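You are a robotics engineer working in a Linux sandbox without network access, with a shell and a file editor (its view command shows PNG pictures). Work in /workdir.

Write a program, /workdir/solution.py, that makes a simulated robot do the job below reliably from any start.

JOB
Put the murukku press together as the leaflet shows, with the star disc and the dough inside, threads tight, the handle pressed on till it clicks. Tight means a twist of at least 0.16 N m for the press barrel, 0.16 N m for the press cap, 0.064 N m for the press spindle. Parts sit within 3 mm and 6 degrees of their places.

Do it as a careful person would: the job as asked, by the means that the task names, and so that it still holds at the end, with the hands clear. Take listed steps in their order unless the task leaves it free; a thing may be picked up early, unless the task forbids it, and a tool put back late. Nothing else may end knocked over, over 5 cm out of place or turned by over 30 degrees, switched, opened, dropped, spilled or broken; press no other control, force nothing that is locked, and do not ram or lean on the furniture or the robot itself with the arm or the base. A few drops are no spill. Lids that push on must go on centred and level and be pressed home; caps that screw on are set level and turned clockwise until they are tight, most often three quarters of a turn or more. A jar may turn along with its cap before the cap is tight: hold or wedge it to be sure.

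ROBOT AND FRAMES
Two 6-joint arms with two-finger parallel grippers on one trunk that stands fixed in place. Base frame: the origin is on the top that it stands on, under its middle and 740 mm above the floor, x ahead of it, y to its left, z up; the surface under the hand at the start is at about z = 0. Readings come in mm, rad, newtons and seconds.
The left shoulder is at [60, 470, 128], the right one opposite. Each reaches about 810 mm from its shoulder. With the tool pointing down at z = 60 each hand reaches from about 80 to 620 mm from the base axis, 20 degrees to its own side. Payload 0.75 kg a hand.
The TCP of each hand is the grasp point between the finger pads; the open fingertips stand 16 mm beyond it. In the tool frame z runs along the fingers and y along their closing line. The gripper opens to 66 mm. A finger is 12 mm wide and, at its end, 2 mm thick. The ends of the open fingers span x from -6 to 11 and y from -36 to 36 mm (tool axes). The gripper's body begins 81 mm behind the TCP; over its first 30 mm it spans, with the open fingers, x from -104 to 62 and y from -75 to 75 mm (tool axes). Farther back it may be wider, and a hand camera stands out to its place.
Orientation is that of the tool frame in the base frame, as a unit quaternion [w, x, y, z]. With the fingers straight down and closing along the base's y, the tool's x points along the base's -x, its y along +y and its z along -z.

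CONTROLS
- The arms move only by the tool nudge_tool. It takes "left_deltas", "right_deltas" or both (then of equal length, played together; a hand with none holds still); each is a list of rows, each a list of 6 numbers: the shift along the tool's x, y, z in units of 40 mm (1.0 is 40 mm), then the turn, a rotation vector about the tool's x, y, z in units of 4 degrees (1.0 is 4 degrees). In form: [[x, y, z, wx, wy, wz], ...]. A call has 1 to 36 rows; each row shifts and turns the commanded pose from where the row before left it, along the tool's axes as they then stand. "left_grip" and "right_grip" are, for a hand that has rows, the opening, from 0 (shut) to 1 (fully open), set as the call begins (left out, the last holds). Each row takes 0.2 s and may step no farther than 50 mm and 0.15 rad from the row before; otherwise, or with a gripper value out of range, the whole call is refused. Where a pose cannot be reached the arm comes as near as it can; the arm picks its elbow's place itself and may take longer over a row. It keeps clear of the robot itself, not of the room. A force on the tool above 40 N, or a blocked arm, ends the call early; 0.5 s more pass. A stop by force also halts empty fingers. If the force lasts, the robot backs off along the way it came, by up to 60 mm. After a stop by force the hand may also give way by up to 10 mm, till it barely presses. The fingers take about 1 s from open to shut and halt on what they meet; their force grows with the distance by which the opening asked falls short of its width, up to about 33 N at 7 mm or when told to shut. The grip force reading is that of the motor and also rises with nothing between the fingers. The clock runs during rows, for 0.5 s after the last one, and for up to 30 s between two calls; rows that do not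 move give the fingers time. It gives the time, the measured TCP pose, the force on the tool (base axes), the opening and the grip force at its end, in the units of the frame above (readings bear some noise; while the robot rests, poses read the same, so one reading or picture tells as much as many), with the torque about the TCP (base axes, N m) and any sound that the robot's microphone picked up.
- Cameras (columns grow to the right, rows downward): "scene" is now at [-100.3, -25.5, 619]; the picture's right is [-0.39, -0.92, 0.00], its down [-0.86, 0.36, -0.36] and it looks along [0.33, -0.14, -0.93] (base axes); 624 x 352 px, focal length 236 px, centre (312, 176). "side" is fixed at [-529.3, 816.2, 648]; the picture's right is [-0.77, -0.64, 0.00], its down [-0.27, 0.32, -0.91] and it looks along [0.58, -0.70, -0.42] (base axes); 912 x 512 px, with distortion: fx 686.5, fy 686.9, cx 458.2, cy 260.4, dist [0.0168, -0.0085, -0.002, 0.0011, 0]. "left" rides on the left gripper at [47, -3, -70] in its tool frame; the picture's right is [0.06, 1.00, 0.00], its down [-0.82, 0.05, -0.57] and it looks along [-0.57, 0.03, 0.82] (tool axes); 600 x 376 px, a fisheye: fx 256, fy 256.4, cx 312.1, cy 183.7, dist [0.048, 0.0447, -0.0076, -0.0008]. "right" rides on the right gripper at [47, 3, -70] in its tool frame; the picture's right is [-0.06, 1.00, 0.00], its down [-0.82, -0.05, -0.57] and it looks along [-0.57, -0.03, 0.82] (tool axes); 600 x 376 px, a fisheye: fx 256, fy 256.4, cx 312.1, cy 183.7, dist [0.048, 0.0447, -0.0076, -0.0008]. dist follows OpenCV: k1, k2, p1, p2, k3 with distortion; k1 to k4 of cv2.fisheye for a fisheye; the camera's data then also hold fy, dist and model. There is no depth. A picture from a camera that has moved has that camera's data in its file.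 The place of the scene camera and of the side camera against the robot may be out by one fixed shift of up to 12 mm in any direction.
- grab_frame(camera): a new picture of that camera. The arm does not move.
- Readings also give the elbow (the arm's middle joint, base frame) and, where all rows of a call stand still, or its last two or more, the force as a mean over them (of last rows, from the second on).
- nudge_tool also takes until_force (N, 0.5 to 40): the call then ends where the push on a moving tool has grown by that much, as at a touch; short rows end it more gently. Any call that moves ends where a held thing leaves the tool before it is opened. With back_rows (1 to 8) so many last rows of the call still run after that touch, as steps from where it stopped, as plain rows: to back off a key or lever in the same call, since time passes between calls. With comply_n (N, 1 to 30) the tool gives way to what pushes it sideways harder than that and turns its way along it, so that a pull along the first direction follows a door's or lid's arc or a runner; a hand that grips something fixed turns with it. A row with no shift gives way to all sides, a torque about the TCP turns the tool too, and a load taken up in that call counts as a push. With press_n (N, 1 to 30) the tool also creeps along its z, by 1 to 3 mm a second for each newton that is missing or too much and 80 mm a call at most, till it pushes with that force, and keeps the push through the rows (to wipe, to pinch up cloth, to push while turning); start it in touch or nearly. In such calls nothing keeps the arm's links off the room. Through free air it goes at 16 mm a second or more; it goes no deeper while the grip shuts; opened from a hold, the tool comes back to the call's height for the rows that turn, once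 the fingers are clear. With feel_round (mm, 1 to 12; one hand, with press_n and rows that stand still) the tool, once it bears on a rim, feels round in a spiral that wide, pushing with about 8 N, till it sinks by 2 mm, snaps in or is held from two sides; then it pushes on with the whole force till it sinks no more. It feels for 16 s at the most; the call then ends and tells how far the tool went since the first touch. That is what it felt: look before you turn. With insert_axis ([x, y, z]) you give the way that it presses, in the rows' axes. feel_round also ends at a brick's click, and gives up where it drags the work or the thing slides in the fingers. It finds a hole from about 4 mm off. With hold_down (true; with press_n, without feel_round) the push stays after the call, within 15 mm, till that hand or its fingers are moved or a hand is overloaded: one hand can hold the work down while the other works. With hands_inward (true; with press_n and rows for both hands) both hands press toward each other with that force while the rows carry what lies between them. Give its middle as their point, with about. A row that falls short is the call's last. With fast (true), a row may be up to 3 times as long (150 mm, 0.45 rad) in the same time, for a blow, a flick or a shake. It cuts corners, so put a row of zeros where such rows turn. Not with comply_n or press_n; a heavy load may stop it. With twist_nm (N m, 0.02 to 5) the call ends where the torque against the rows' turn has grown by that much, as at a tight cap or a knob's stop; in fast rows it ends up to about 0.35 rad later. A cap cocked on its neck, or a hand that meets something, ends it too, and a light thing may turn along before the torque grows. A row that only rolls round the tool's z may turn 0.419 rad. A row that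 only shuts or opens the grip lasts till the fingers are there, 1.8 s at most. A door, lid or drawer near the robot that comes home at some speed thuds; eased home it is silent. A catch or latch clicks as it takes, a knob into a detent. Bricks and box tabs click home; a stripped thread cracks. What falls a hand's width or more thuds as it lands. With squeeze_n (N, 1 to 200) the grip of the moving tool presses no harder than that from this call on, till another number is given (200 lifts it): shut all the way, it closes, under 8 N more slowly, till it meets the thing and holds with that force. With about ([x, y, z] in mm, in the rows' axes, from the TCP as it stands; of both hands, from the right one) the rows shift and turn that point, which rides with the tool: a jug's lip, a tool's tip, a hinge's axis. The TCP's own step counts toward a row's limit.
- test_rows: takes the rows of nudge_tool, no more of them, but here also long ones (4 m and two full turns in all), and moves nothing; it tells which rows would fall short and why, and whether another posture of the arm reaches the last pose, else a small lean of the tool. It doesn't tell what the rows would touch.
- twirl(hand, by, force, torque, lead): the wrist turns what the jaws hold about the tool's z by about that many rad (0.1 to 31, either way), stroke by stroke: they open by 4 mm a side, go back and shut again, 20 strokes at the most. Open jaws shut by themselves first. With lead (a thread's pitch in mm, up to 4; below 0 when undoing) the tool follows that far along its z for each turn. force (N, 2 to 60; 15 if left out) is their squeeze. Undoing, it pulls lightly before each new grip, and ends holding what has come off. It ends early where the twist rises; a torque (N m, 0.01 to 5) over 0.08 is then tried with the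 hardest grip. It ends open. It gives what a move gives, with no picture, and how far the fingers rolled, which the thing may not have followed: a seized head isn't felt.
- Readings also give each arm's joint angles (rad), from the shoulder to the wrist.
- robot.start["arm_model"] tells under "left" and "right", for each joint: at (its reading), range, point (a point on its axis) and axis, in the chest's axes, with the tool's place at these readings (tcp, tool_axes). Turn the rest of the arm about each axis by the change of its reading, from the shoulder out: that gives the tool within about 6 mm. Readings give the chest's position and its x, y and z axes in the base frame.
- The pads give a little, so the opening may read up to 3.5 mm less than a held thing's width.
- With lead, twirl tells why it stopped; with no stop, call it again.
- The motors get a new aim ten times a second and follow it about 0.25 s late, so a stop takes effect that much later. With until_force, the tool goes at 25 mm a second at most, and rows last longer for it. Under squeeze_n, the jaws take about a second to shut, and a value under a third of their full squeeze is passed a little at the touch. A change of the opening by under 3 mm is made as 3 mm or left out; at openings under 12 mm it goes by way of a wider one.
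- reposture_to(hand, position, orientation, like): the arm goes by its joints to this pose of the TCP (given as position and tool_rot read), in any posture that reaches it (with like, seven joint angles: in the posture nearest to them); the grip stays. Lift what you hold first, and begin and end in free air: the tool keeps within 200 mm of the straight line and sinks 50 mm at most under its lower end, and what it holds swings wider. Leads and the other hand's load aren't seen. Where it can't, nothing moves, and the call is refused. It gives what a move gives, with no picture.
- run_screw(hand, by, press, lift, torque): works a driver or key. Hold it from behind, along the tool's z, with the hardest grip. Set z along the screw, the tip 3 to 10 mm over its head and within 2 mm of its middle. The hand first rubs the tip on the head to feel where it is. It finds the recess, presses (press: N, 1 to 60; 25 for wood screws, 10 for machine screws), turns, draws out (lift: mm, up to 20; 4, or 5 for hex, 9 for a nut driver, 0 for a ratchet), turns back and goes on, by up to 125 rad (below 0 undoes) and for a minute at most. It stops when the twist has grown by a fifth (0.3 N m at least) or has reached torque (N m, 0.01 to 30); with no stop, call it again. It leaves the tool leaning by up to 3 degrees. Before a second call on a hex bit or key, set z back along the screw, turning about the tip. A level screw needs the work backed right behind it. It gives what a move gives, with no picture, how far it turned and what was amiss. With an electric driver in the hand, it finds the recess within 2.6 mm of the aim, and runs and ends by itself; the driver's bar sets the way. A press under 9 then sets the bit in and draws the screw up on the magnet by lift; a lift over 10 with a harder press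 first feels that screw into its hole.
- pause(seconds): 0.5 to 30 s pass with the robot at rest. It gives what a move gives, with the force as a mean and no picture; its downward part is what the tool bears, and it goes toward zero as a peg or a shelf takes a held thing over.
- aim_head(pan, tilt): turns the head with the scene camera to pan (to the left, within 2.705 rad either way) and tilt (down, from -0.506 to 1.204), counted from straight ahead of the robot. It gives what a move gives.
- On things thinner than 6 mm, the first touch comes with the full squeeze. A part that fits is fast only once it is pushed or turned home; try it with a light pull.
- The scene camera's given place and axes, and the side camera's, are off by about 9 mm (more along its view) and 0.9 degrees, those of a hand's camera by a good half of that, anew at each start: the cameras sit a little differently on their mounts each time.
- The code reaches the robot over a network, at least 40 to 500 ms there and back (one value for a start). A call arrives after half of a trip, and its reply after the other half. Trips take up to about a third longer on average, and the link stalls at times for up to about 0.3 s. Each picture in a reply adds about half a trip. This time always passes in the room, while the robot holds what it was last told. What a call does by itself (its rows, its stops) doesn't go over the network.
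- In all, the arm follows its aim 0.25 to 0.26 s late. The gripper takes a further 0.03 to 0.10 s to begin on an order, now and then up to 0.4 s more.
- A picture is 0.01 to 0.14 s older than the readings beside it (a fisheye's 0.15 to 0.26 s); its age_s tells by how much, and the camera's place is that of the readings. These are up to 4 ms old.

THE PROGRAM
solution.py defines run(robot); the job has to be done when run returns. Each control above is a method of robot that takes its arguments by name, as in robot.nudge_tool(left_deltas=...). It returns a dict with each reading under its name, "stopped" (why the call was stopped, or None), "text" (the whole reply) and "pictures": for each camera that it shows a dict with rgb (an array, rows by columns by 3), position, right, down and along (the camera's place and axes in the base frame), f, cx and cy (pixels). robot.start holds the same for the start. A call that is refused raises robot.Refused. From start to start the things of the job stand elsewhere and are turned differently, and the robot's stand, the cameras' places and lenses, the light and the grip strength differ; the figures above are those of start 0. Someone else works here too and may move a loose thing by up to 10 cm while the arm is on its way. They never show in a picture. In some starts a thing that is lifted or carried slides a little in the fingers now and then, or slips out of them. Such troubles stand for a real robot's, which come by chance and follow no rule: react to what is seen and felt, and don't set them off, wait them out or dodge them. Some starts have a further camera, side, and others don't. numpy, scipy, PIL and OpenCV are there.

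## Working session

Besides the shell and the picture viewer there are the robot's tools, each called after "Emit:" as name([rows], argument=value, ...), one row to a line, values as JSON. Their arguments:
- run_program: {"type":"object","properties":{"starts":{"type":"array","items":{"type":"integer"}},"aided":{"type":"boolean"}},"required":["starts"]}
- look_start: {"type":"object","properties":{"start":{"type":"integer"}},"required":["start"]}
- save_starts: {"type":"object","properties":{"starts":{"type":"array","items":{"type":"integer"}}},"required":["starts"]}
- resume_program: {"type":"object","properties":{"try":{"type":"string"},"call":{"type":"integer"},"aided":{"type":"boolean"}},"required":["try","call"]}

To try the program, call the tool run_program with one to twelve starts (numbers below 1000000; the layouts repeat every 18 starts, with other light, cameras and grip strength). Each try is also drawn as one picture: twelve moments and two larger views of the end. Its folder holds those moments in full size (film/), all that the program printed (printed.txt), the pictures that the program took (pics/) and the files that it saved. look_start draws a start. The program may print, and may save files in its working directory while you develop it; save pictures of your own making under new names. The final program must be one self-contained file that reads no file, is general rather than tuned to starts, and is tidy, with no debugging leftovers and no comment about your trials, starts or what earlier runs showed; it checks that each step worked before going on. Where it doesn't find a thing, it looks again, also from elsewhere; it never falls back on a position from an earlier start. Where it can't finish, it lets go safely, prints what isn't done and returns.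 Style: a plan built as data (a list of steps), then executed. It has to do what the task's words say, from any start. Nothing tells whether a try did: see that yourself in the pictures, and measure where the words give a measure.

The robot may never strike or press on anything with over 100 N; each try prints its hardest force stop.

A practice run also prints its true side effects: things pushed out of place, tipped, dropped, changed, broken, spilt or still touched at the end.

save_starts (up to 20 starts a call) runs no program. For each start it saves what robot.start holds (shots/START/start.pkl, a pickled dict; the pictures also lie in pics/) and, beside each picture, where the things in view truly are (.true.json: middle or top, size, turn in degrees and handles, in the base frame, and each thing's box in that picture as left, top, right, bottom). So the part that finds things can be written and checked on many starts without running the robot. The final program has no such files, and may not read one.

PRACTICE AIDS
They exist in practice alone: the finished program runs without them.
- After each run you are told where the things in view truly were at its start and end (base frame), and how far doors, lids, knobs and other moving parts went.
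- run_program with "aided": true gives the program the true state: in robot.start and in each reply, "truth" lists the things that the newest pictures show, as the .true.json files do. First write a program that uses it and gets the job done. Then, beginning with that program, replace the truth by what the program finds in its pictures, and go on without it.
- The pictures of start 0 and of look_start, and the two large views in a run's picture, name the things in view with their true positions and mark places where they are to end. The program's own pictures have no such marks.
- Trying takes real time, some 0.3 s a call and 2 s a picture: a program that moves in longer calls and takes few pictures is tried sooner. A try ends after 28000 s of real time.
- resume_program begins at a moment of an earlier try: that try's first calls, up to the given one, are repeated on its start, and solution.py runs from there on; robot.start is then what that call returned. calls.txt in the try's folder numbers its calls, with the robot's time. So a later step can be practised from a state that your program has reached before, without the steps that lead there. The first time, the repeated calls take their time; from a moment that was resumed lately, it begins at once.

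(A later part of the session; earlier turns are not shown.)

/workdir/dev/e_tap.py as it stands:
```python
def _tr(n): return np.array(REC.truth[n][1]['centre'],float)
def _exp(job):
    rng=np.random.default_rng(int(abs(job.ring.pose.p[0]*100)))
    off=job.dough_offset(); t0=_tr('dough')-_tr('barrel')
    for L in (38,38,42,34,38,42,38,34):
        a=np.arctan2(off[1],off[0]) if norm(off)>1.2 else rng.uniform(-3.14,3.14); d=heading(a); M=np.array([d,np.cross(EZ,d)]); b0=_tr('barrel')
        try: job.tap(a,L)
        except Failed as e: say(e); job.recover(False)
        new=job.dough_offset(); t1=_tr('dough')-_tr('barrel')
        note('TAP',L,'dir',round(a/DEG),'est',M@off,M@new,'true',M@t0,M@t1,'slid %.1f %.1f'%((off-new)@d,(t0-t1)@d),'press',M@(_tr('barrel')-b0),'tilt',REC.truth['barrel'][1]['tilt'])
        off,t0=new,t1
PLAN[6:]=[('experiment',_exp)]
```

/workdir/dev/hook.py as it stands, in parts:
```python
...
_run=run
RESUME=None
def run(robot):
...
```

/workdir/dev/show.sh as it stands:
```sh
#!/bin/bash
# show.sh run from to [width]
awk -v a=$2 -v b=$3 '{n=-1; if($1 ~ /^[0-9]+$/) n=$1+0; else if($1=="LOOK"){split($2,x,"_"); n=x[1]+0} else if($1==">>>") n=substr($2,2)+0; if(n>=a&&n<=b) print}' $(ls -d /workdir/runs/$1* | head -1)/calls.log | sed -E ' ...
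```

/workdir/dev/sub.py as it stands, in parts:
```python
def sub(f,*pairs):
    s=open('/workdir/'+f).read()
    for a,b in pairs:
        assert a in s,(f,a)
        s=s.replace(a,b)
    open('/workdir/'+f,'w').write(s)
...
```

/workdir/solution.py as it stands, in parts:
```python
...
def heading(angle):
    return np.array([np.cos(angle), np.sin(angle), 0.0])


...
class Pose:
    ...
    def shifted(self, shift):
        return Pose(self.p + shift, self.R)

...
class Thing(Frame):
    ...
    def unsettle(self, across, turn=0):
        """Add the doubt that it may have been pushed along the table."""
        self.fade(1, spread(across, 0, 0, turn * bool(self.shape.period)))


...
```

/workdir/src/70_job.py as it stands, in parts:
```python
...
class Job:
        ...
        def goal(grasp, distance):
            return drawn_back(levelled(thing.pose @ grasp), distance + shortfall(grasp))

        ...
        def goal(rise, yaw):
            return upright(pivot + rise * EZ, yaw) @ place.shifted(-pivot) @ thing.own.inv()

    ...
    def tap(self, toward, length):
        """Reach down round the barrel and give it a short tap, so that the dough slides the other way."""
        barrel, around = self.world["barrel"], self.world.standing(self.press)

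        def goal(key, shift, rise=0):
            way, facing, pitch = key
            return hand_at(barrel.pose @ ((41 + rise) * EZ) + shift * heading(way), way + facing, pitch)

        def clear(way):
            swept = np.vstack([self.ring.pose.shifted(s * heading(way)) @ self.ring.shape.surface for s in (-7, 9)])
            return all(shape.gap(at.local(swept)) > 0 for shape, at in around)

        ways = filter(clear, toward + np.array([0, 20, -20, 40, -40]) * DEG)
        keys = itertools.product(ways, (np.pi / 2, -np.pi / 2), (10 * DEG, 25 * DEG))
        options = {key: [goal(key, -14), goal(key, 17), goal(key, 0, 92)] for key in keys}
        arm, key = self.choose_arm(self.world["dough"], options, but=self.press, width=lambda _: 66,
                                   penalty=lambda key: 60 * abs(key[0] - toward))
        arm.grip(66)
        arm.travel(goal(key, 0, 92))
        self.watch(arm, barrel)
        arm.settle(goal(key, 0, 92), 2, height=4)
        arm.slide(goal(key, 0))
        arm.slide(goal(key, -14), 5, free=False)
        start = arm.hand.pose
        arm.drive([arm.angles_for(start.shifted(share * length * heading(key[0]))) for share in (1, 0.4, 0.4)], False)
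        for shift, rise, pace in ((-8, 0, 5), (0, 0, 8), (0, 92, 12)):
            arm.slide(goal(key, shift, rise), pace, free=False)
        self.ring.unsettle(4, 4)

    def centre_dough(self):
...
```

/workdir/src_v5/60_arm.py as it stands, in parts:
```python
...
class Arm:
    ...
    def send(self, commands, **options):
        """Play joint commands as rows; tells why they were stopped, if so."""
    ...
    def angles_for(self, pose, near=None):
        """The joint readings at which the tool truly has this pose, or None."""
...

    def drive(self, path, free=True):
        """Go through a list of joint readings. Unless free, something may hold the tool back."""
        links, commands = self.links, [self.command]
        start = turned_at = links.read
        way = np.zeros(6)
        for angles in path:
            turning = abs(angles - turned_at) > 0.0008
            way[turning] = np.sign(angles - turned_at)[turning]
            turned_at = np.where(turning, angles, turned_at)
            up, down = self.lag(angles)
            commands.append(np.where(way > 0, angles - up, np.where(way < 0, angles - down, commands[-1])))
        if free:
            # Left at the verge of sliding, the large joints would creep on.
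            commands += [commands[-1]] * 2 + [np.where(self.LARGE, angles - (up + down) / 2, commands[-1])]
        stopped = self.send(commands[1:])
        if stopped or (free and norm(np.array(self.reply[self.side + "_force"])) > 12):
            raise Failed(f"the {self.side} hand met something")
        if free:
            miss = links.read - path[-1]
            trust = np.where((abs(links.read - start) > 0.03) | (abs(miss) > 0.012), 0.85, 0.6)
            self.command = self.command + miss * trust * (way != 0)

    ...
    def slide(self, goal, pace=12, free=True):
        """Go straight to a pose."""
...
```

```bash
cd /workdir && sed -n 245,545p src/70_job.py
```

```text
            pose = arm.hand.pose
            arm.slide(pose.raised(20) if arm.hand.held else drawn_back(pose, 20), free=False)

    def choose_arm(self, thing, options, **terms):
        """The arm that can best take up one of some options near a part, and the key of that option."""
        for arm in sorted(self.arms.values(), key=lambda arm: arm.side != PARTS[thing.name].side):
            if any(arm.posture_for(poses[-1]) is not None for poses in options.values()):
                self.make_way(arm)
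                with contextlib.suppress(Failed):
                    return arm, arm.choose(options, **terms)
        raise Failed(f"neither hand can get at the {thing.name}")

    # Fetching and putting down

    def grasps(self, thing):
        """The tool poses, in a part's axes, that it can be taken with, and its width at each."""
        part, rest = PARTS[thing.name], thing.shape.rest
        if rest.tilt == 0:
            return {hand_at(part.grasp * EZ, yaw, pitch * DEG): part.width
                    for yaw in bearings(thing) for pitch in (0, 25, -25)}
        yaws = bearings(thing) if rest.tilt > 175 * DEG else np.array([0, np.pi]) + np.pi / 2 * (thing.name == "handle")
        return {rest.inv() @ hand_at(rest @ (height * EZ), yaw, pitch * DEG) @ PAD.inv(): width
                for height, width in WAISTS[thing.name].items() for yaw in yaws for pitch in (0, 15, -15, 30, -30)}

    def over_ground(self, pose, opening):
        """How far a tool has to draw back for its fingertips to clear the ground."""
        tips = pose @ lattice([-5, 11], np.outer([1, -1], [opening / 2 - 8, opening / 2, opening / 2 + 6]).ravel(), [16])
        return max((self.world.ground(tips) + 1 - tips[:, 2]).max() / max(-pose.R[2, 2], 0.1), 0)

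    def choose_grasp(self, thing):
        """The arm that can best take a part, the width it takes, and its pose at any distance from the grasp."""
        widths, most = self.grasps(thing), 8 if thing.name == "disc" else 15

        def shortfall(grasp):
            return self.over_ground(levelled(thing.pose @ grasp), opening_for(widths[grasp]))

        def goal(grasp, distance):
            return drawn_back(levelled(thing.pose @ grasp), distance + shortfall(grasp))

        costs = {grasp: awkwardness(thing, grasp, width) + 150 * abs((thing.pose @ grasp).R[2, 1]) + 2 * shortfall(grasp)
                 for grasp, width in widths.items() if shortfall(grasp) < most}
        options = {grasp: [goal(grasp, 0), goal(grasp, 45), goal(grasp, 0).raised(PARTS[thing.name].lift + 15)]
                   for grasp in costs}
        arm, grasp = self.choose_arm(thing, options, but=[thing], penalty=costs.get,
                                     width=lambda grasp: opening_for(widths[grasp]))
        return arm, widths[grasp], functools.partial(goal, grasp)

    def fetch(self, thing):
        """Have a part held so that it can be put into the press. Gives the arm that holds it."""
        arm = self.holder(thing) or self.pick_up(thing)
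        if awkwardness(thing, thing.own.inv(), arm.hand.width) >= UNFIT:
            self.put_aside(arm)
            raise Failed(f"the {thing.name} has to be taken another way")
        return self.hand_over(arm) if crosswise(thing.own) and thing.name not in SET_SIDEWAYS else arm

    def close_in(self, arm, thing, goal, short=0):
        """Bring the open fingers round a part, looking at it on the way."""
        arm.travel(goal(45))
        thing.unsettle(4, 3)
        seen = self.watch(arm, thing)
        arm.reach(goal(22), 1.5, height=3)
        thing.unsettle(1)
        if not (self.watch(arm, thing) or seen):
            thing.missed = True
            raise Failed(f"the {thing.name} cannot be made out")
        arm.reach(goal(short), pace=8)
        thing.unsettle(1)
        self.watch(arm, thing)
        arm.settle(goal(short))

    def pick_up(self, thing):
        self.look("scene")
        self.find(thing)
        arm, width, goal = self.choose_grasp(thing)
        arm.grip(opening_for(width))
        overview = goal(150 - goal(0).p[2])
        if goal(0).p[2] < 80 and arm.has_room(overview, 15):
            arm.travel(overview)
            self.watch(arm, thing)
        flat = thing.name == "disc" and thing.pose.p[2] < self.world.ground(circle(30, 0) + thing.pose.p).max() + 6
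        self.close_in(arm, thing, goal, 3 * flat)
        if flat:
            arm.slide(goal(-2), 3, free=False)
            arm.press(1)
        self.origins[thing] = thing.pose
        self.take_hold(arm, thing, width)
        clear = arm.hand.pose.raised(CARRIED)
        arm.slide(clear if arm.has_room(clear, 12) else arm.hand.pose.raised(PARTS[thing.name].lift), 10)
        self.look(arm.side)
        return arm

    def take_hold(self, arm, thing, width):
        opening = arm.hand.width
        if abs(arm.grip(0, PARTS[thing.name].squeeze) - width + 1) > 4:
            arm.grip(opening)
            raise Failed(f"the fingers missed the {thing.name}")
        if giver := self.holder(thing):
            giver.hand.release()
        arm.hand.hold(thing)

    def let_go(self, arm, opening=None):
        thing = arm.hand.release()
        arm.grip(opening or arm.hand.width + 9)
        return thing

    def meeting(self, giver, taker):
        """A pose in free air for the giver's load, and the grasp that the taker can then make on it."""
        thing, random = giver.hand.held, np.random.default_rng(len(giver.shunned))
        given = thing.own.inv()
        takes = counter_grasps(thing, given, giver.hand.width + 6)
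        if not takes:
            raise Failed(f"the {thing.name} cannot be handed over")
        turns = Rotation.random(3000, random).as_matrix()
        fingers = np.stack([turns @ given.R[:, 2], -turns[:, :, 2]], 1)
        inward = np.outer([-SIDE[giver.side], -SIDE[taker.side]], 0.5 * EY) - EZ
        turns = turns[np.argsort((norm(fingers - inward) ** 2).sum(1))[:400]]
        options, costs = {}, {}
        for R, p in zip(turns, random.uniform((70, -100, 140), (240, 100, 280), (len(turns), 3))):
            place = Pose(p - R @ thing.shape.middle, R)
            for take in takes:
                angles = taker.posture_for(place @ take)
                if angles is not None and taker.posture_for(drawn_back(place @ take, 60)) is not None:
                    options[place, take] = [place @ given, drawn_back(place @ given, 60)]
                    gaps = taker.gaps(angles, self.world.standing())
                    costs[place, take] = taker.strain(angles) + (np.maximum(40 - gaps, 0) ** 2).sum() / 4
        return giver.choose(options, penalty=costs.get)

    def hand_over(self, giver):
        """Pass a part that was picked up toppled to the other hand, which takes it the proper way."""
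        thing, taker = giver.hand.held, self.other(giver)
        width = PARTS[thing.name].width
        self.park(taker)
        taker.grip(opening_for(width))
        place, take = self.meeting(giver, taker)
        giver.travel(place @ thing.own.inv())
        self.look(giver.side)
        giver.hand.hold(giver.hand.release())
        giver.hand.loosen(spread(3, tilt=1.5))
        self.close_in(taker, thing, lambda distance: drawn_back(thing.pose @ take, distance))
        self.take_hold(taker, thing, width)
        giver.grip(giver.hand.width + 14)
        giver.slide(drawn_back(giver.hand.pose, 60), 8)
        self.make_way(taker)
        self.look(taker.side)
        return taker

    def put_down(self, arm, place, roll=None):
        """Set what the hand holds down at a place outside the press."""
        thing = arm.hand.held
        lift, pivot = PARTS[thing.name].lift, place @ thing.shape.middle

        def goal(rise, yaw):
            return upright(pivot + rise * EZ, yaw) @ place.shifted(-pivot) @ thing.own.inv()

        under = [other for other in self.world.known() if other.shape.distance(other.pose.local(place.p[None])) < 17]
        yaws = (0, np.pi) if SHAPES[thing.name].period else YAWS
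        yaw = arm.choose({yaw: [goal(0, yaw), goal(lift, yaw)] for yaw in yaws}, under, roll=roll)
        arm.travel(goal(lift, yaw))
        self.look(arm.side)
        arm.reach(goal(lift - 8, yaw), tip=thing.own.p)
        arm.slide(goal(0, yaw), 4, free=False)
        arm.press(2)
        arm.press(0)
        pose = thing.pose
        self.let_go(arm)
        thing.put(upright((*pose.p[:2], place.p[2]), pose.yaw), spread(5, 0.3, 0.2, 4 * bool(thing.shape.period)))
        thing.as_found = True
        arm.slide(drawn_back(arm.hand.pose, 30), 8)
        if place.tilt > 5 * DEG:
            self.lose(thing)
        else:
            self.watch(arm, thing)

    def put_aside(self, arm):
        """Put what a hand holds back on its holder, or else on a free spot of the table."""
        thing, around = arm.hand.held, self.world.obstacles(arm.hand)
        origin = self.origins[thing]
        places = [origin] if origin.p[2] > 8 and origin.tilt < 5 * DEG else []
        rest = origin.shifted(-origin.p * (1, 1, 0)) if crosswise(thing.own) else upright((0, 0, 0), origin.yaw)
        spots = lattice(np.arange(20, 280, 20), SIDE[arm.side] * np.arange(-40, 320, 20), [0])
        room = np.min([shape.distance(at.local(spots + 5 * EZ)) for shape, at in around], axis=0)
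        places += [rest.shifted(spot) for spot in spots[np.argsort(-room)[:6]]]
        for place in places:
            if arm.hand.held and not arm.hand.lost_hold:
                with contextlib.suppress(Failed):
                    self.put_down(arm, place, roll=np.pi / 2)

    # Finding room for the work

    def suits(self, place, room):
        """Whether both hands can do their work on a press at a place, with some room to spare."""
        for arm, height in ((self.left, 206), (self.right, 256)):
            beyond = place.p + 1.6 * room * unit((place.p - arm.links.points[0]) * (1, 1, 0))
            if arm.posture_over(beyond + height * EZ) is None:
                return False
        around = self.world.standing(self.press + [self.world["barrel"]])
        swept = np.vstack([place.raised(height) @ SWEEP.surface for height in (103, 225)])
        return (all(shape.gap(at.local(swept)) > room for shape, at in around)
                and self.wedge_pose(place, room) is not None)

    def make_room(self):
        """Leave the ring where it is if it can be worked on there, else move it no more than needed."""
        ring = self.ring
        if not self.holder(ring):
            self.find(ring)
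        if ring.parent is self.world.belief and not ring.fallen and self.suits(ring.pose, 9):
            return
        now, around = ring.pose, self.world.standing([ring])
        needs = np.vstack([ring.shape.surface, circle(45, 5), circle(55, 40)])
        hands = [hand_at(PARTS["ring"].grasp * EZ, yaw) @ hand_shape(66).surface for yaw in (0, np.pi)]
        steps = sorted(lattice(*[np.arange(-150, 151, 10)] * 2, [0, -15, 15, -30, 30]), key=norm)
        for room, (dx, dy, turn) in itertools.product((15, 8), steps):
            place = upright((now.p[0] + dx, now.p[1] + dy, 0), now.yaw + turn * DEG)
            if all(all(shape.gap(at.local(place @ points)) > 10 for shape, at in around)
                   for points in (needs, *hands)) and self.suits(place, room):
                return self.put_down(self.fetch(ring), place)
        raise Failed("no place for the ring that both hands reach")

    # Putting parts into the press

    def step_aside(self, arm, pose, support):
        """The level step from a pose, in the tool's axes, after which its camera sees the support past the load."""
        thing = arm.hand.held

        def shown(shift):
            tool = pose.shifted(shift)
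            blockers = [(thing.shape, tool @ thing.own)] + [(member.shape, member.pose) for member in self.press]
            camera = types.SimpleNamespace(pose=tool @ arm.hand.camera.own)
            sight = Sight(support, self.pictures[arm.side], camera, blockers)
            return sight.coverage * len(sight.X) * sight.pixel * (1 - norm(shift) / 120)

        if square(thing.own):
            return BACK @ Pose((0, 28 * (thing.name == "handle"), 0))
        return Pose(max(upright((0, 0, 0), pose.yaw) @ lattice([0, 25, 50, -25], [0, 28], [0]), key=shown) @ pose.R)

    def bring(self, arm, thing):
        """Hold a part just over its place. Gives the tool's pose for any height of the part."""
        part, ring = PARTS[thing.name], self.ring
        support, long = self.world[part.support], thing.name == "handle"
        self.look("scene")
        self.find(ring)

        def goal(height, yaw):
            return upright((*support.top[:2], ring.pose.p[2] + height), yaw + ring.pose.yaw * long) @ thing.own.inv()

        def lookout(yaw):
            return goal(part.entry + 22, yaw) @ aside

        aside = self.step_aside(arm, goal(part.entry + 22, 0), support)
        yaw = arm.choose({yaw: [goal(part.rest, yaw), lookout(yaw), goal(part.entry + 14, yaw)] for yaw in YAWS},
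                         self.press, penalty=lambda yaw: 100 * (long and abs(wrap(yaw, np.pi)) > DEG),
                         roll=-WOUND * arm.clockwise if part.turns and self.can_turn(arm) else None)
        arm.travel(lookout(yaw))
        ring.unsettle(2, 2)
        seen = self.watch(arm, support)
        arm.reach(goal(part.entry + 12, yaw), 1.3, tip=thing.own.p, height=2.5)
        if support not in self.look(arm.side) and not seen:
            raise Failed(f"the {support.name} cannot be made out")
        arm.reach(goal(part.entry + 3, yaw), pace=5, tip=thing.own.p)
        self.look(arm.side)
        arm.settle(goal(part.entry + 3, yaw), tip=thing.own.p)
        return lambda height: goal(height, yaw)

    def can_turn(self, arm):
        """Whether an arm can turn what it holds by rolling its wrist."""
        return arm is self.right and arm.hand.held.own.tilt > 172 * DEG

    def due_height(self, thing):
        """Where a part should sit in the press, going by how far it has been turned."""
        part = PARTS[thing.name]
        share = min(self.turned.get(thing, 0) / (2 * np.pi * part.turns), 1) if part.turns else 1
        return part.rest + share * (part.home - part.rest)

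    def expect_in_press(self, thing, play):
        place = upright(self.due_height(thing) * EZ, self.in_press(thing).yaw)
        thing.put(place, spread(play, play, play, 2 * bool(thing.shape.period)), self.ring)
        thing.enclosed = thing.name == "disc"
        self.ring.unsettle(3.5, 6)

    def check_depth(self, arm, thing):
        self.ring.unsettle(1.5, 1)
        self.look(arm.side)
        if self.in_press(thing).p[2] > PARTS[thing.name].inside or thing.pose.tilt > 4 * DEG:
            raise Failed(f"the {thing.name} did not go in")

    def views_into_press(self, thing):
        """Look down on a part in the press from two sides; yields each picture and what it confirms."""
        part = PARTS[thing.name]
        arm = min(self.arms.values(), key=lambda arm: norm(arm.hand.pose.p - thing.top - 60 * EZ))
        height = max(part.entry + 45, part.home + thing.shape.height + 22)
        first = arm.hand.pose.yaw
        for yaws in (first + np.array([0, -0.5, 0.5]), first + np.array([2, -2, 1.3, -1.3])):
            back = Pose() if thing.name == "disc" else BACK
            poses = [hand_at(self.ring.pose @ (height * EZ), yaw) @ back for yaw in yaws]
            arm.travel(arm.choose({pose: [pose] for pose in poses}, roll=arm.links.read[5]))
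            seen = self.look(arm.side, self.ring)
            yield self.pictures[arm.side], seen

    def star_offset(self, picture):
        """How far off the ring's axis a picture shows the star, were the disc lying flat."""
        points = lattice(*[spaced(-14, 14, 0.5)] * 2, [PARTS["disc"].home + 3])
```

```bash
cd /workdir && grep -h '>>> .*TAP' runs/035*/calls.log | cut -c1-200; echo; grep -h '>>> .*TAP' runs/036*/calls.log | cut -c1-200; ls runs | tail -20
```

```text
>>> @229 TAP 38 dir 68 est [2.7 0. ] [ 2.6 -0.3] true [ 3.5 -0.7] [3.2 0.2] slid 0.1 0.4 press [ 3.9 -1.7] tilt 0
>>> @243 TAP 38 dir 61 est [ 2.6 -0. ] [ 2.8 -0.4] true [3.1 0.6] [ 2.7 -0.8] slid -0.2 0.4 press [ 3.6 -0.3] tilt 0
>>> @273 TAP 38 dir 50 est [ 2. -0.] [2.4 1. ] true [2.2 0.5] [ 2.8 -0.3] slid -0.4 -0.6 press [ 3.5 -1. ] tilt 0
>>> @288 TAP 38 dir 73 est [ 2.6 -0. ] [ 1.7 -0.5] true [ 2.5 -1.3] [ 1.2 -0.7] slid 0.9 1.2 press [ 4.4 -0.8] tilt 0
>>> @319 TAP 38 dir 119 est [-0.2  0.1] [ 1.  -0.3] true [ 0.9 -0.5] [ 0.4 -1.4] slid -1.2 0.5 press [1.8 1.3] tilt 0
>>> @334 TAP 38 dir -48 est [-0.9  0.5] [-0.6  1.2] true [-0.1  1.4] [-0.7  0.7] slid -0.3 0.7 press [2.  2.2] tilt 0
>>> @364 TAP 38 dir -2 est [ 0.3 -0.5] [-0.1  2. ] true [1. 1.] [-0.1  2. ] slid 0.3 1.0 press [5.  0.2] tilt 0
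>>> @378 TAP 38 dir 90 est [2. 0.] [1.5 0.3] true [2. 0.] [1. 0.] slid 0.5 1.0 press [2. 1.] tilt 0
>>> @392 TAP 42 dir 99 est [1.5 0. ] [ 0.5 -0.1] true [ 1.  -0.2] [ 1.  -0.2] slid 1.0 0.0 press [ 2.  -0.3] tilt 0
>>> @406 TAP 34 dir 131 est [ 0.4 -0.3] [1.1 0.1] true [ 0.8 -0.6] [0. 0.] slid -0.7 0.8 press [0.6 0.8] tilt 0
>>> @421 TAP 38 dir 56 est [0.2 1. ] [-0.5  0.3] true [0. 0.] [0. 0.] slid 0.7 0.0 press [ 3.9 -2.2] tilt 0
>>> @435 TAP 42 dir -69 est [ 0.1 -0.6] [-1.2 -1.1] true [0. 0.] [-0.9  0.4] slid 1.3 0.9 press [ 3.2 -0.2] tilt 0
>>> @450 TAP 38 dir 153 est [1.7 0. ] [1.  0.2] true [ 0.4 -0.9] [-0.9 -0.4] slid 0.7 1.3 press [3.6 1.8] tilt 0
>>> @465 TAP 34 dir 29 est [-0.7  0.7] [-0.1 -0.2] true [ 0.9 -0.5] [0. 0.] slid -0.6 0.9 press [ 4.  -1.1] tilt 0
>>> @237 TAP 38 dir 90 est [2. 0.] [2. 0.] true [2. 0.] [2. 0.] slid 0.0 0.0 press [ 2. -1.] tilt 0
>>> @252 TAP 38 dir 90 est [2. 0.] [1.5 0. ] true [2. 0.] [2. 0.] slid 0.5 0.0 press [ 0. -1.] tilt 0
>>> @266 TAP 42 dir 90 est [1.5 0. ] [0.8 0.3] true [2. 0.] [1. 0.] slid 0.8 1.0 press [3. 1.] tilt 0
>>> @281 TAP 34 dir -57 est [-0.8  0.2] [-1.2  0.5] true [-0.8  0.5] [-1.4 -0.3] slid 0.4 0.5 press [-1.1  1.9] tilt 0
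>>> @296 TAP 38 dir 101 est [ 1.3 -0. ] [0.3 0.2] true [1.2 0.8] [0. 0.] slid 1.0 1.2 press [0.2 1. ] tilt 0
>>> @327 TAP 38 dir -108 est [ 1.6 -0. ] [-1.1  0.2] true [0. 0.] [-1.3  0.6] slid 2.7 1.3 press [ 0.3 -0.9] tilt 0
>>> @341 TAP 38 dir 32 est [1.  0.6] [0.1 0.6] true [1.4 0.3] [0. 0.] slid 0.9 1.4 press [ 5.3 -1. ] tilt 0
>>> @372 TAP 38 dir 45 est [-0.2  0.5] [-0.2  0.5] true [0. 0.] [-0.7  0.7] slid 0.0 0.7 press [ 2.1 -2.1] tilt 0
>>> @386 TAP 38 dir -30 est [-0.6 -0. ] [-1.  -0.3] true [-0.9 -0.5] [-0.9 -0.5] slid 0.4 0.0 press [1.2 1.9] tilt 0
>>> @452 TAP 38 dir 52 est [-0.3  0.4] [-0.6  0.8] true [-0.6  0.8] [-0.6  0.8] slid 0.3 0.0 press [ 1.9 -2.4] tilt 0
>>> @467 TAP 38 dir -132 est [ 0.7 -0.7] [-0.  -0.7] true [ 0.7 -0.7] [ 0.7 -0.7] slid 0.7 0.0 press [ 2.7 -1.6] tilt 0
>>> @497 TAP 38 dir 122 est [2.4 0. ] [ 0.6 -0.1] true [0. 0.] [0. 0.] slid 1.8 0.0 press [1.4 0.3] tilt 0
>>> @513 TAP 38 dir 44 est [0.2 0.5] [-0.5  0.5] true [0. 0.] [0. 0.] slid 0.7 0.0 press [ 1.4 -1.4] tilt 0
>>> @527 TAP 42 dir 97 est [0.1 0.7] [0.4 1. ] true [0. 0.] [-1.   0.1] slid -0.3 1.0 press [ 2.8 -1.4] tilt 0
>>> @542 TAP 34 dir 114 est [0.6 0.8] [0.5 1.1] true [-0.9  0.4] [-0.9  0.4] slid 0.1 0.0 press [1.7 1.4] tilt 0
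>>> @575 TAP 38 dir 125 est [-0.7  0.8] [-0.7  1.1] true [-0.2  1.4] [-1.6  1.2] slid 0.1 1.4 press [0.6 0.8] tilt 0
>>> @590 TAP 38 dir -112 est [ 1.3 -0. ] [0.7 0.8] true [1.9 0.7] [1.9 0.7] slid 0.6 0.0 press [ 1.7 -1.5] tilt 0
>>> @622 TAP 38 dir -90 est [ 3. -0.] [1.  0.5] true [ 1. -0.] [1. 1.] slid 2.0 -0.0 press [-1. -1.] tilt 0
>>> @653 TAP 38 dir -55 est [1.  0.2] [ 0.9 -0. ] true [ 2.2 -0.3] [ 0.8 -0.6] slid 0.1 1.4 press [4.2 0.8] tilt 0
>>> @667 TAP 38 dir -31 est [ 0.8 -0.4] [ 0.5 -0.9] true [ 0.5 -0.9] [ 0.5 -0.9] slid 0.3 0.0 press [-1.   1.7] tilt 0
>>> @215 TAP 38 dir 131 est [ 2.3 -0. ] [2.1 0.2] true [2.8 0.2] [1.4 0.1] slid 0.2 1.4 press [4.9 1.1] tilt 0
>>> @230 TAP 38 dir 135 est [2.1 0. ] [ 1.6 -0.2] true [1.4 0. ] [1.4 0. ] slid 0.5 0.0 press [2.8 1.4] tilt 0
>>> @244 TAP 42 dir 129 est [ 1.6 -0. ] [ 1.2 -0. ] true [1.4 0.2] [0.6 0.8] slid 0.4 0.8 press [4.2 0.5] tilt 0
>>> @259 TAP 34 dir 127 est [1.2 0. ] [ 0.9 -0. ] true [0.6 0.8] [0. 0.] slid 0.3 0.6 press [3.4 1.2] tilt 0
>>> @274 TAP 38 dir -113 est [-0.5 -0.7] [-0.1 -0.3] true [0. 0.] [ 0.4 -0.9] slid -0.4 -0.4 press [-1.8 -0.8] tilt 0
>>> @305 TAP 38 dir -139 est [ 0.  -0.4] [-1.2 -0.3] true [ 0.1 -1.4] [-0.7 -0.8] slid 1.2 0.8 press [ 4.3 -1.1] tilt 0
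>>> @320 TAP 38 dir 53 est [1.2 0. ] [0.6 0.1] true [0.8 0.6] [0.8 0.6] slid 0.7 0.0 press [ 2.8 -0.4] tilt 0
>>> @351 TAP 38 dir -81 est [-0.7  0.1] [-0.7  0.1] true [-1.   0.2] [-1.   0.2] slid 0.0 0.0 press [0. 0.] tilt 0
>>> @366 TAP 38 dir -23 est [-0.3  0.7] [-0.8  0.5] true [-0.4  0.9] [-1.3  0.5] slid 0.5 0.9 press [3.7 1.6] tilt 0
>>> @397 TAP 38 dir 67 est [0.1 0.3] [0.6 0.5] true [0.9 0.4] [0.5 1.3] slid -0.5 0.4 press [ 3.9 -1.6] tilt 0
>>> @411 TAP 38 dir -121 est [-0.5 -0.6] [-0.5 -0.6] true [-0.3 -1.4] [-0.9 -0.5] slid 0.0 0.5 press [ 1.9 -1.2] tilt 0
>>> @441 TAP 38 dir 115 est [1.  0.4] [ 0.8 -0.1] true [ 0.9 -0.4] [ 0.9 -0.4] slid 0.2 0.0 press [2.2 0.1] tilt 0
>>> @456 TAP 38 dir -6 est [-0.3  0.7] [-0.3  0.5] true [-0.1  1. ] [-1.1  0.9] slid -0.0 1.0 press [5.  0.5] tilt 0
>>> @470 TAP 42 dir 109 est [0.6 0.1] [-0.2  0.1] true [1.3 0.6] [0.3 0.9] slid 0.8 0.9 press [ 3.2 -0. ] tilt 0
>>> @485 TAP 34 dir -28 est [ 0.1 -0.2] [-0.4 -0.8] true [-0.9 -0.5] [-0.9 -0.5] slid 0.5 0.0 press [1.8 0.9] tilt 0
>>> @500 TAP 38 dir 25 est [-0.9 -0.1] [-1.   0.2] true [-0.9  0.4] [-1.8  0.8] slid 0.1 0.9 press [ 4.  -0.8] tilt 0
>>> @514 TAP 42 dir -65 est [-0.2 -1. ] [-0.8 -1. ] true [-0.9 -1.8] [-0.4 -0.9] slid 0.6 -0.4 press [0. 0.] tilt 0
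>>> @529 TAP 38 dir 169 est [ 1.3 -0. ] [0.8 1.2] true [1.  0.2] [-0.2  1. ] slid 0.5 1.2 press [3.9 0.8] tilt 0
>>> @543 TAP 34 dir -135 est [ 1.4 -0. ] [ 0.4 -0.4] true [0.7 0.7] [0. 0.] slid 1.1 0.7 press [ 0.7 -0.7] tilt 0
>>> @200 TAP 38 dir 45 est [2.5 0. ] [2.7 0.2] true [2.8 0. ] [2.8 0. ] slid -0.2 0.0 press [ 1.4 -1.4] tilt 0
>>> @214 TAP 38 dir 49 est [ 2.7 -0. ] [2.1 0.2] true [ 2.8 -0.2] [ 2.1 -0.8] slid 0.5 0.8 press [ 4.  -3.1] tilt 0
>>> @245 TAP 38 dir -90 est [ 2. -0.] [-1.5  0.8] true [-2.  1.] [-2.  2.] slid 3.5 -0.0 press [1. 1.] tilt 0
>>> @259 TAP 38 dir 63 est [1.7 0. ] [ 2.  -0.7] true [ 2.7 -0.9] [ 1.3 -0.4] slid -0.3 1.3 press [ 3.1 -1.8] tilt 0
>>> @290 TAP 38 dir 84 est [2.3 0. ] [ 2. -0.] true [ 1.2 -1.9] [ 2.1 -0.8] slid 0.2 -0.9 press [ 1.1 -0.9] tilt 0
>>> @304 TAP 38 dir 83 est [2. 0.] [ 1.4 -0.8] true [ 2.1 -0.7] [ 1.1 -0.9] slid 0.7 1.0 press [ 1.1 -0.9] tilt 0
>>> @318 TAP 42 dir 51 est [1.6 0. ] [ 0.7 -0.4] true [ 1.4 -0.2] [ 1.4 -0.2] slid 0.9 0.0 press [ 2.8 -0.3] tilt 0
>>> @332 TAP 34 dir -170 est [-0.8 -0.1] [-1.1 -0.3] true [-1.2 -0.8] [-1.   0.2] slid 0.3 -0.2 press [ 3.  -0.5] tilt 0
>>> @346 TAP 38 dir -5 est [1.  0.6] [0.7 1.1] true [1.  0.1] [0.9 1.1] slid 0.3 0.1 press [ 2.1 -0.8] tilt 0
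>>> @360 TAP 42 dir 53 est [1.2 0. ] [ 1.1 -0.1] true [ 1.4 -0.2] [ 1.4 -0.2] slid 0.2 0.0 press [ 2.8 -0.4] tilt 0
>>> @374 TAP 38 dir -163 est [-0.9 -0.5] [-1.2 -0.4] true [-1.2 -0.7] [-1.2 -0.7] slid 0.2 0.0 press [ 1.9 -0.6] tilt 0
>>> @389 TAP 34 dir 37 est [1.2 0. ] [0.1 0.2] true [1.4 0.2] [ 0.8 -0.6] slid 1.1 0.6 press [ 3. -1.] tilt 0
029_start0
029_start3
030_start18
030_start19
030_start20
030_start24
030_start27
030_start29
030_start31
030_start33
031_start19
031_start24
032_start29
033_start29
034_start29
035_start29
036_start21
036_start22
036_start23
036_start25
```

```bash
cd /workdir && sed -n 545,600p src/70_job.py; grep -h '>>>' runs/035*/calls.log | cut -c1-220 | tail -30; grep -n 'def hand_shape' -A28 src/30_shapes.py
```

```text
        points = lattice(*[spaced(-14, 14, 0.5)] * 2, [PARTS["disc"].home + 3])
        points = points[norm(points[:, :2]) < 14]
        pixels = picture.project(self.world.camera(picture).pose.local(self.ring.pose @ points))
        hole = picture.sample(picture.material("yellow|brass|bright"), pixels) < 0.5
        return norm(points[hole, :2].mean(0)) if 0.04 < hole.mean() < 0.35 else np.inf

    def sits(self, thing):
        """Whether a part that has been let go shows where it should be in the press."""
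        views, height = self.views_into_press(thing), self.due_height(thing)
        if thing.name == "disc":
            return all(self.star_offset(picture) < 2 for picture, _ in views)
        play = 7 if thing.name in ("dough", "piston") else 3
        return any(thing in seen and abs(self.in_press(thing).p[2] - height) < play for _, seen in views)

    def inspect(self, thing):
        if not self.sits(thing):
            raise Failed(f"the {thing.name} does not sit in its place")

    def put_in(self, name):
        """Lower a loose part into the press as far as the fingers allow, and let it go."""
        part, thing = PARTS[name], self.world[name]
        if thing.parent is not self.ring:
            arm = self.fetch(thing)
            goal = self.bring(arm, thing)
            height = part.rest
            if not square(thing.own):
                fingers = thing.own.local(hand_shape(0).surface)
                height = self.world[part.support].shape.height + PARTS[part.support].home + 2
                height -= fingers[norm(fingers[:, :2]) < 40, 2].min()
            if part.inside < part.entry:
                arm.slide(goal(part.entry - 10), 4, free=False)
                self.check_depth(arm, thing)
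            arm.slide(goal(height), 6, free=False)
            arm.press(0)
            self.let_go(arm)
            self.expect_in_press(thing, 2.5)
            arm.slide(arm.hand.pose.raised(max(part.entry - height, 0) + 25))
        self.inspect(thing)
        thing.enclosed = True

    def dough_offset(self):
        """How far the dough stands off the barrel's axis, going by the dark bevel round its top."""
        shifts = lattice(*[spaced(-4.5, 4.5, 0.25)] * 2, [0])
        shifts, barrel, contrast = shifts[norm(shifts) < 4.5], self.world["barrel"], 0
        for picture, _ in self.views_into_press(self.world["dough"]):
            eye, feet = self.world.camera(picture).pose, barrel.top - barrel.shape.height * EZ + shifts[:, None]
            for light, dark, height in ((14.2, 15.6, 70), (19.4, 18, 66)):
                pixels = [picture.project(eye.local(feet + circle(radius, height, 48))) for radius in (light, dark)]
                tones = [np.log(4 + picture.sample(picture.tones[..., 0], at)) for at in pixels]
                contrast += np.tanh(5 * (tones[0] - tones[1])).mean(1)
        return shifts[np.argmax(contrast)]

    def tap(self, toward, length):
        """Reach down round the barrel and give it a short tap, so that the dough slides the other way."""
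        barrel, around = self.world["barrel"], self.world.standing(self.press)

>>> @221 M start true [-2.  2.] r2.8 est [-1.8  1.8] r2.5 True barrel [153. -28.] tilt 0 yaw -77.0
>>> @221 before [2.5 0. ] d [-0.7  0.7  0. ]
>>> @221 key (1.5707963267948966, 10) [31. 40. 15. 24.  4.  8. 40. 40. 40. 40. 40. 40. 40. 40. 40. 40. 40.]
>>> @226 moved 14.084700217867205 barrel before [152.3 -25.7]
>>> @229 M L30 back0.5 true [2.1 0.7] r2.2 est [1.6 1.6] r2.2 True barrel [149. -24.] tilt 0 yaw -78.0
>>> @229 before [2.2 0. ] d [-1.  0.  0.]
>>> @229 key (1.5707963267948966, 10) [30. 40. 15. 24.  4.  8. 40. 40. 40. 40. 40. 40. 40. 40. 40. 40. 40.]
>>> @237 moved 16.661604531589727 barrel before [148.3 -20. ]
>>> @240 M L40 back0.4 true [-2. -2.] r2.8 est [-1. -1.] r1.4 True barrel [136. -24.] tilt 0 yaw -79.0
>>> @240 before [0.7 1.2] d [ 1.  -0.2 -0. ]
>>> @240 key (-1.5707963267948966, 10) [31. 20. 15. 24.  4. 12. 40. 40. 40. 40. 40. 40. 40. 40. 40. 40. 40.]
>>> @245 moved 13.565935034443642 barrel before [135.6 -20.8]
>>> @248 M L40 back0.4 true [-1.5  1.7] r2.2 est [-0.2  1. ] r1.0 True barrel [145. -26.] tilt 0 yaw -78.0
>>> @248 before [-0.3  1. ] d [ 1.  -0.3 -0. ]
>>> @248 key (-1.5707963267948966, 10) [31. 27. 15. 24.  4. 12. 40. 40. 40. 40. 40. 40. 40. 40. 40. 40. 40.]
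>>> @253 False)
257:def hand_shape(width):
258-    """The gripper in the tool's axes."""
259-    def finger(x0, x1, y0, y1, z0, z1):
260-        return [Box((x0, width / 2 + y0, z0), (x1, width / 2 + y1, z1)),
261-                Box((x0, -width / 2 - y1, z0), (x1, -width / 2 - y0, z1))]
262-    return Shape(0, finger(-5, 11, 0, 6, 2, 16) + finger(-10, 14, 0, 13, -12, 2) + finger(-16, 17, 0, 21, -27, -12)
263-                 + finger(-24, 20, 4, 32, -50, -27) + finger(-27, 20, 6, 42, -81, -50)
264-                 + [Box((-35, -75, -112), (25, 75, -81)), Box((-110, -22, -145), (-20, 22, -95)),
265-                    Box((25, -16, -100), (62, 16, -64)), Box((-32, -34, -235), (32, 34, -112))])
266-
267-
268-ARM_BASE = Shape(0, [Tube(0, 105, 0, 25), Tube(0, 75, 0, 230), Box((-200, -65, 0), (0, 65, 75))])
269-MAST = Shape(0, [Tube(0, 50, 0, 44), Tube(0, 38, 44, 105),
270-                 Box((-19, -19, -10), (19, 19, 520), Pose((-15, 0, 105), rot(-18.2 * DEG * EY)))])
```

```bash
cd /workdir && grep -n '"dough"\|"barrel"\|"piston"' src/30_shapes.py | cut -c1-260; dev/show.sh 036_start21 214 245 200
```

```text
140:    "barrel": Shape(
145:    "dough": Shape(
148:        [("dough", circle(6, 70.4, 6), circle(12, 70.4, 12)), ("dough|wood", circle(19.1, 45), circle(19.1, 20)),
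150:    "piston": Shape(
215:    "barrel": [((0, 90, 0), "steel", BARREL_MARKS)],
216:    "dough": [((0, 90, 0), "dough")],
217:    "piston": [((0, turn, 0), "red") for turn in (90, 137)],
214 {left: 21} t=497.9 p=[152.6,-36.2,159.6] f=[0.0,-0.8,-1.0] w=40.9 g=0.0 
  L215_left d=0.4/0.1 barr:0.99[5.3,1.0,-0.3] pist:0.96[4.4,0.7,-0.7] cap:1.00[5.1,0.8,-0.2]
216 {left: 1, left_grip: 1.0, sq: 200} t=500.7 p=[152.6,-36.4,159.6] f=[-0.2,-3.0,0.6] w=65.9 g=0.1 
217 {left: 2} t=501.9 p=[152.6,-36.4,159.6] f=[0.3,-3.2,0.0] w=65.9 g=0.0 
218 {left: 7} t=504.3 p=[131.4,-25.4,143.3] f=[1.1,0.0,-0.7] w=65.9 g=0.1 
  L219_left d=0.6/0.1 barr:0.84[4.9,1.1,-0.4] cap:0.89[5.1,0.7,-0.2] ring:0.79[4.9,1.1,0.2] pist:1.00[4.3,0.7,-0.7]
220 {left: 17} t=509.6 p=[129.3,-27.6,51.0] f=[0.9,-3.1,0.6] w=65.9 g=0.1 
221 {left: 5} t=511.4 p=[126.6,-35.1,50.7] f=[0.3,5.3,-0.2] w=66.0 g=0.6 
222 {left: 3} t=512.8 p=[132.2,-18.1,52.2] f=[0.1,4.9,-1.2] w=65.9 g=0.0 
223 {left: 7} t=515.1 p=[128.7,-29.8,51.5] f=[0.5,5.3,0.4] w=66.0 g=0.4 
224 {left: 2} t=516.3 p=[129.6,-24.3,49.0] f=[0.6,-4.8,1.0] w=65.9 g=0.1 
225 {left: 14} t=520.0 p=[130.5,-22.9,140.5] f=[0.4,-0.8,-1.6] w=65.9 g=0.1 
226 {left: 7} t=522.3 p=[152.8,-30.6,160.4] f=[-1.3,3.3,-0.9] w=65.9 g=0.0 
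  L227_left d=0.3/0.1 barr:0.99[4.3,1.8,-0.3] cap:0.86[5.1,0.7,-0.2] pist:0.98[4.3,0.7,-0.7]
228 {left: 21} t=528.5 p=[127.3,-45.8,159.8] f=[0.7,-0.2,-0.6] w=65.9 g=0.1 
  L229_left d=0.3/0.2 barr:0.77[4.3,1.8,-0.3] cap:0.82[5.1,0.8,-0.2] pist:0.95[4.3,0.7,-0.7] spin:1.00[4.4,1.3,-0.7]
>>> @229 TAP 38 dir 68 est [2.7 0. ] [ 2.6 -0.3] true [ 3.5 -0.7] [3.2 0.2] slid 0.1 0.4 press [ 3.9 -1.7] tilt 0
230 {left: 1, left_grip: 1.0, sq: 200} t=530.6 p=[127.4,-46.9,159.6] f=[0.7,-3.3,0.7] w=65.9 g=0.0 
231 {left: 2} t=531.8 p=[127.4,-46.9,159.6] f=[0.5,-2.8,0.9] w=65.9 g=0.0 
232 {left: 29} t=538.6 p=[132.9,-20.7,141.4] f=[-1.3,3.7,-1.3] w=65.9 g=0.1 
  L233_left d=1.1/0.3 barr:0.88[4.2,1.8,-0.3] pist:0.99[4.3,0.6,-0.8] ring:0.76[4.1,1.8,0.3]
234 {left: 17} t=544.0 p=[131.7,-25.2,49.5] f=[-1.0,1.1,-0.8] w=65.9 g=0.0 
235 {left: 5} t=545.8 p=[128.4,-30.7,48.1] f=[0.6,6.1,-0.4] w=66.0 g=0.2 
236 {left: 3} t=547.2 p=[134.8,-16.4,48.0] f=[-0.6,4.4,-0.5] w=65.9 g=0.0 
237 {left: 6} t=549.2 p=[129.1,-25.6,48.1] f=[0.5,6.7,0.4] w=66.0 g=0.4 
238 {left: 3} t=550.6 p=[131.8,-21.2,46.7] f=[1.2,-5.1,0.7] w=65.9 g=0.1 
239 {left: 14} t=554.3 p=[132.3,-20.2,137.9] f=[-0.1,0.0,-1.3] w=65.9 g=0.0 
240 {left: 7} t=556.7 p=[109.5,-9.1,155.9] f=[-0.2,-2.0,0.5] w=65.9 g=0.0 
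  L241_left d=0.7/0.2 barr:0.70[4.3,1.0,-0.3] pist:0.95[4.3,0.6,-0.8]
242 {left: 21} t=562.8 p=[119.1,-34.8,160.1] f=[1.3,-3.0,1.1] w=65.9 g=0.0 
  L243_left d=0.6/0.1 barr:0.86[4.4,1.1,-0.4] pist:0.96[4.3,0.6,-0.8] cap:0.88[5.2,0.6,-0.2]
>>> @243 TAP 38 dir 61 est [ 2.6 -0. ] [ 2.8 -0.4] true [3.1 0.6] [ 2.7 -0.8] slid -0.2 0.4 press [ 3.6 -0.3] tilt 0
244 {left: 1, left_grip: 1.0, sq: 200} t=564.8 p=[119.1,-35.0,160.1] f=[-0.1,-3.7,1.3] w=65.9 g=0.1 
245 {left: 2} t=566.0 p=[119.1,-35.0,160.1] f=[1.1,-3.7,0.8] w=65.9 g=0.1 
```

```bash
cd /workdir && for s in 21 22 23 25; do grep -h 'STEP experiment' runs/036_start$s/calls.log; done; ls runs/036_start21 | head -30; cat dev/sub.py; cat build.py; sed -n 140,156p src/30_shapes.py
```

```text
>>> @211 STEP experiment t=488.9 cpu=43
>>> @219 STEP experiment t=497.9 cpu=45
>>> @197 STEP experiment t=408.2 cpu=47
>>> @182 STEP experiment t=405.4 cpu=40
calls.log
calls.pkl
calls.txt
film
film.png
looks
pics
printed.txt
solution.py
state_0.pkl
state_10.pkl
state_110.pkl
state_169.pkl
state_211.pkl
state_37.pkl
state_72.pkl
def sub(f,*pairs):
    s=open('/workdir/'+f).read()
    for a,b in pairs:
        assert a in s,(f,a)
        s=s.replace(a,b)
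    open('/workdir/'+f,'w').write(s)
def cut(f,a,b,new):
    s=open('/workdir/'+f).read(); i=s.index(a); j=s.index(b,i) if b else len(s)
    open('/workdir/'+f,'w').write(s[:i]+new+s[j:])
#!/usr/bin/env python3
"""build.py [dev-file ...]: concatenate src/*.py (and development add-ons) into solution.py"""
import sys,glob
parts=[open(f).read().strip('\n') for f in sorted(glob.glob('src/*.py'))+sys.argv[1:]]
open('solution.py','w').write('\n\n\n'.join(parts)+'\n')
    "barrel": Shape(
        105, [Tube(23.2, 25, 0, 91), Tube(23.2, 24.3, 91, 105)],
        [rim(23.2, 105.2, hole=True), rim(24.3, 105.3), wall(25.1, 10, 88), rim(25, 0)],
        [("dark", circle(8, 105, 8), circle(17, 105, 14)), ("lit", circle(24, 105.4, 24)),
         ("cool", circle(24, 105.4)), ("lit", circle(33, 105))]),
    "dough": Shape(
        70, [Tube(0, 18.7, 4, 66), Tube(0, 14.9, 0, 70)],
        [rim(18.7, 66), rim(14.9, 70.3), rim(18.7, 4), wall(18.8, 5, 64)],
        [("dough", circle(6, 70.4, 6), circle(12, 70.4, 12)), ("dough|wood", circle(19.1, 45), circle(19.1, 20)),
         ("bright", circle(9, 72, 10)), ("cool", circle(27, 66), circle(30, 6))]),
    "piston": Shape(
        31, [Tube(0, 21, 0, 18), Tube(0, 7, 18, 31)], [rim(21, 18), rim(21, 0), wall(21, 1, 17), rim(7, 31)],
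        [("red", circle(11, 18.4, 8), circle(17, 18.4, 14)), ("cool", circle(27, 15))]),
    "cap": Shape(
        26, [Tube(25.5, 28.5, 0, 15), Tube(4.5, 28.5, 12, 15), Tube(4.5, 10, 15, 23), Tube(7, 10, 23, 26)],
        [rim(28.5, 15), rim(28.8, 0), wall(28.8, 1, 14), rim(10, 26), rim(7, 26, hole=True)],
        [("brass", circle(24, 15.4)), ("brass", circle(14, 15.4, 12)), ("table|dark", circle(36, 12))]),
```

```bash
cd /workdir && cat > /tmp/e.py <<'EOF'
import sys; sys.path.insert(0,'dev')
from sub import *
sub('src/60_arm.py',('def drive(self, path, free=True):','def drive(self, path, free=True, **options):'),('stopped = self.send(commands[1:])','stopped = self.send(commands[1:], **options)'))
sub('src/70_job.py',('''        arm.drive([arm.angles_for(start.shifted(share * length * heading(key[0]))) for share in (1, 0.4, 0.4)], False)
        for shift, rise, pace in ((-8, 0, 5), (0, 0, 8), (0, 92, 12)):
            arm.slide(goal(key, shift, rise), pace, free=False)
        self.ring.unsettle(4, 4)
''','''        self.ring.unsettle(5, 4)
        arm.drive([arm.angles_for(start.shifted(shift * heading(key[0]))) for shift in (length, 14, 14)], False, fast=True)
        for shift, rise, pace in ((-13, 0, 5), (0, 0, 8), (0, 92, 12)):
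            arm.slide(goal(key, shift, rise), pace, free=False)
'''),('arm.slide(goal(key, -14), 5, free=False)','arm.slide(goal(key, -12), 5, free=False)'))
sub('dev/e_tap.py',('(38,38,42,34,38,42,38,34)','(44,50,56,44,50,56,62,50)'))
EOF
python3 /tmp/e.py && ./build.py dev/hook.py dev/e_tap.py && sed -i "s#^RESUME=None#RESUME='/workdir/runs/036_start21/state_211.pkl'#" solution.py
```

```text
(no output)
```

Emit:
resume_program(try="036_start21", call=211, aided=true)

```text
start 21: the program ran to its end; ended at 763 s after 119 calls; force stops 0; side effects: none; picture: runs/037_start21/film.png
truly, at the start (base frame, mm): press foot ring middle [128.0, -50.0, 12.0], turned -119.0 degrees; star disc middle [-23.0, 195.0, 28.0], turned -93.0 degrees; roll of dough middle [250.0, 226.0, 40.0], turned -81.0 degrees; press piston middle [14.0, -170.0, 16.0], turned -53.0 degrees; press barrel middle [246.0, 67.0, 53.0], turned -115.0 degrees; press cap middle [65.0, -296.0, 13.0], turned -79.0 degrees; press spindle middle [203.0, -189.0, 63.0], turned -65.0 degrees; press handle middle [251.0, -293.0, 28.0], turned -65.0 degrees; murukku press leaflet middle [461.0, -68.0, 133.0], turned -97.0 degrees; steel saucer middle [250.0, 226.0, 6.0], turned -81.0 degrees; spindle holder middle [234.0, -257.0, 19.0], turned -65.0 degrees; ribbon disc middle [-28.0, 112.0, 28.0], turned -93.0 degrees; disc holder middle [-23.0, 195.0, 13.0], turned -93.0 degrees; fine-hole disc middle [-18.0, 278.0, 28.0], turned -93.0 degrees
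truly, at the end (base frame, mm): press foot ring middle [133.0, -43.0, 12.0], turned -139.0 degrees; star disc middle [133.0, -44.0, 6.0], turned -82.0 degrees; roll of dough middle [133.0, -43.0, 42.0], turned -143.0 degrees; press piston middle [14.0, -170.0, 16.0], turned -53.0 degrees; press barrel middle [133.0, -43.0, 60.0], turned -151.0 degrees; press cap middle [65.0, -296.0, 13.0], turned -79.0 degrees; press spindle middle [203.0, -189.0, 63.0], turned -65.0 degrees; press handle middle [251.0, -293.0, 28.0], turned -65.0 degrees; spindle holder middle [234.0, -257.0, 19.0], turned -65.0 degrees; ribbon disc middle [-28.0, 112.0, 28.0], turned -93.0 degrees; murukku press leaflet middle [461.0, -68.0, 133.0], turned -97.0 degrees; disc holder middle [-23.0, 195.0, 13.0], turned -93.0 degrees; steel saucer middle [250.0, 226.0, 6.0], turned -81.0 degrees; fine-hole disc middle [-18.0, 278.0, 28.0], turned -93.0 degrees
```

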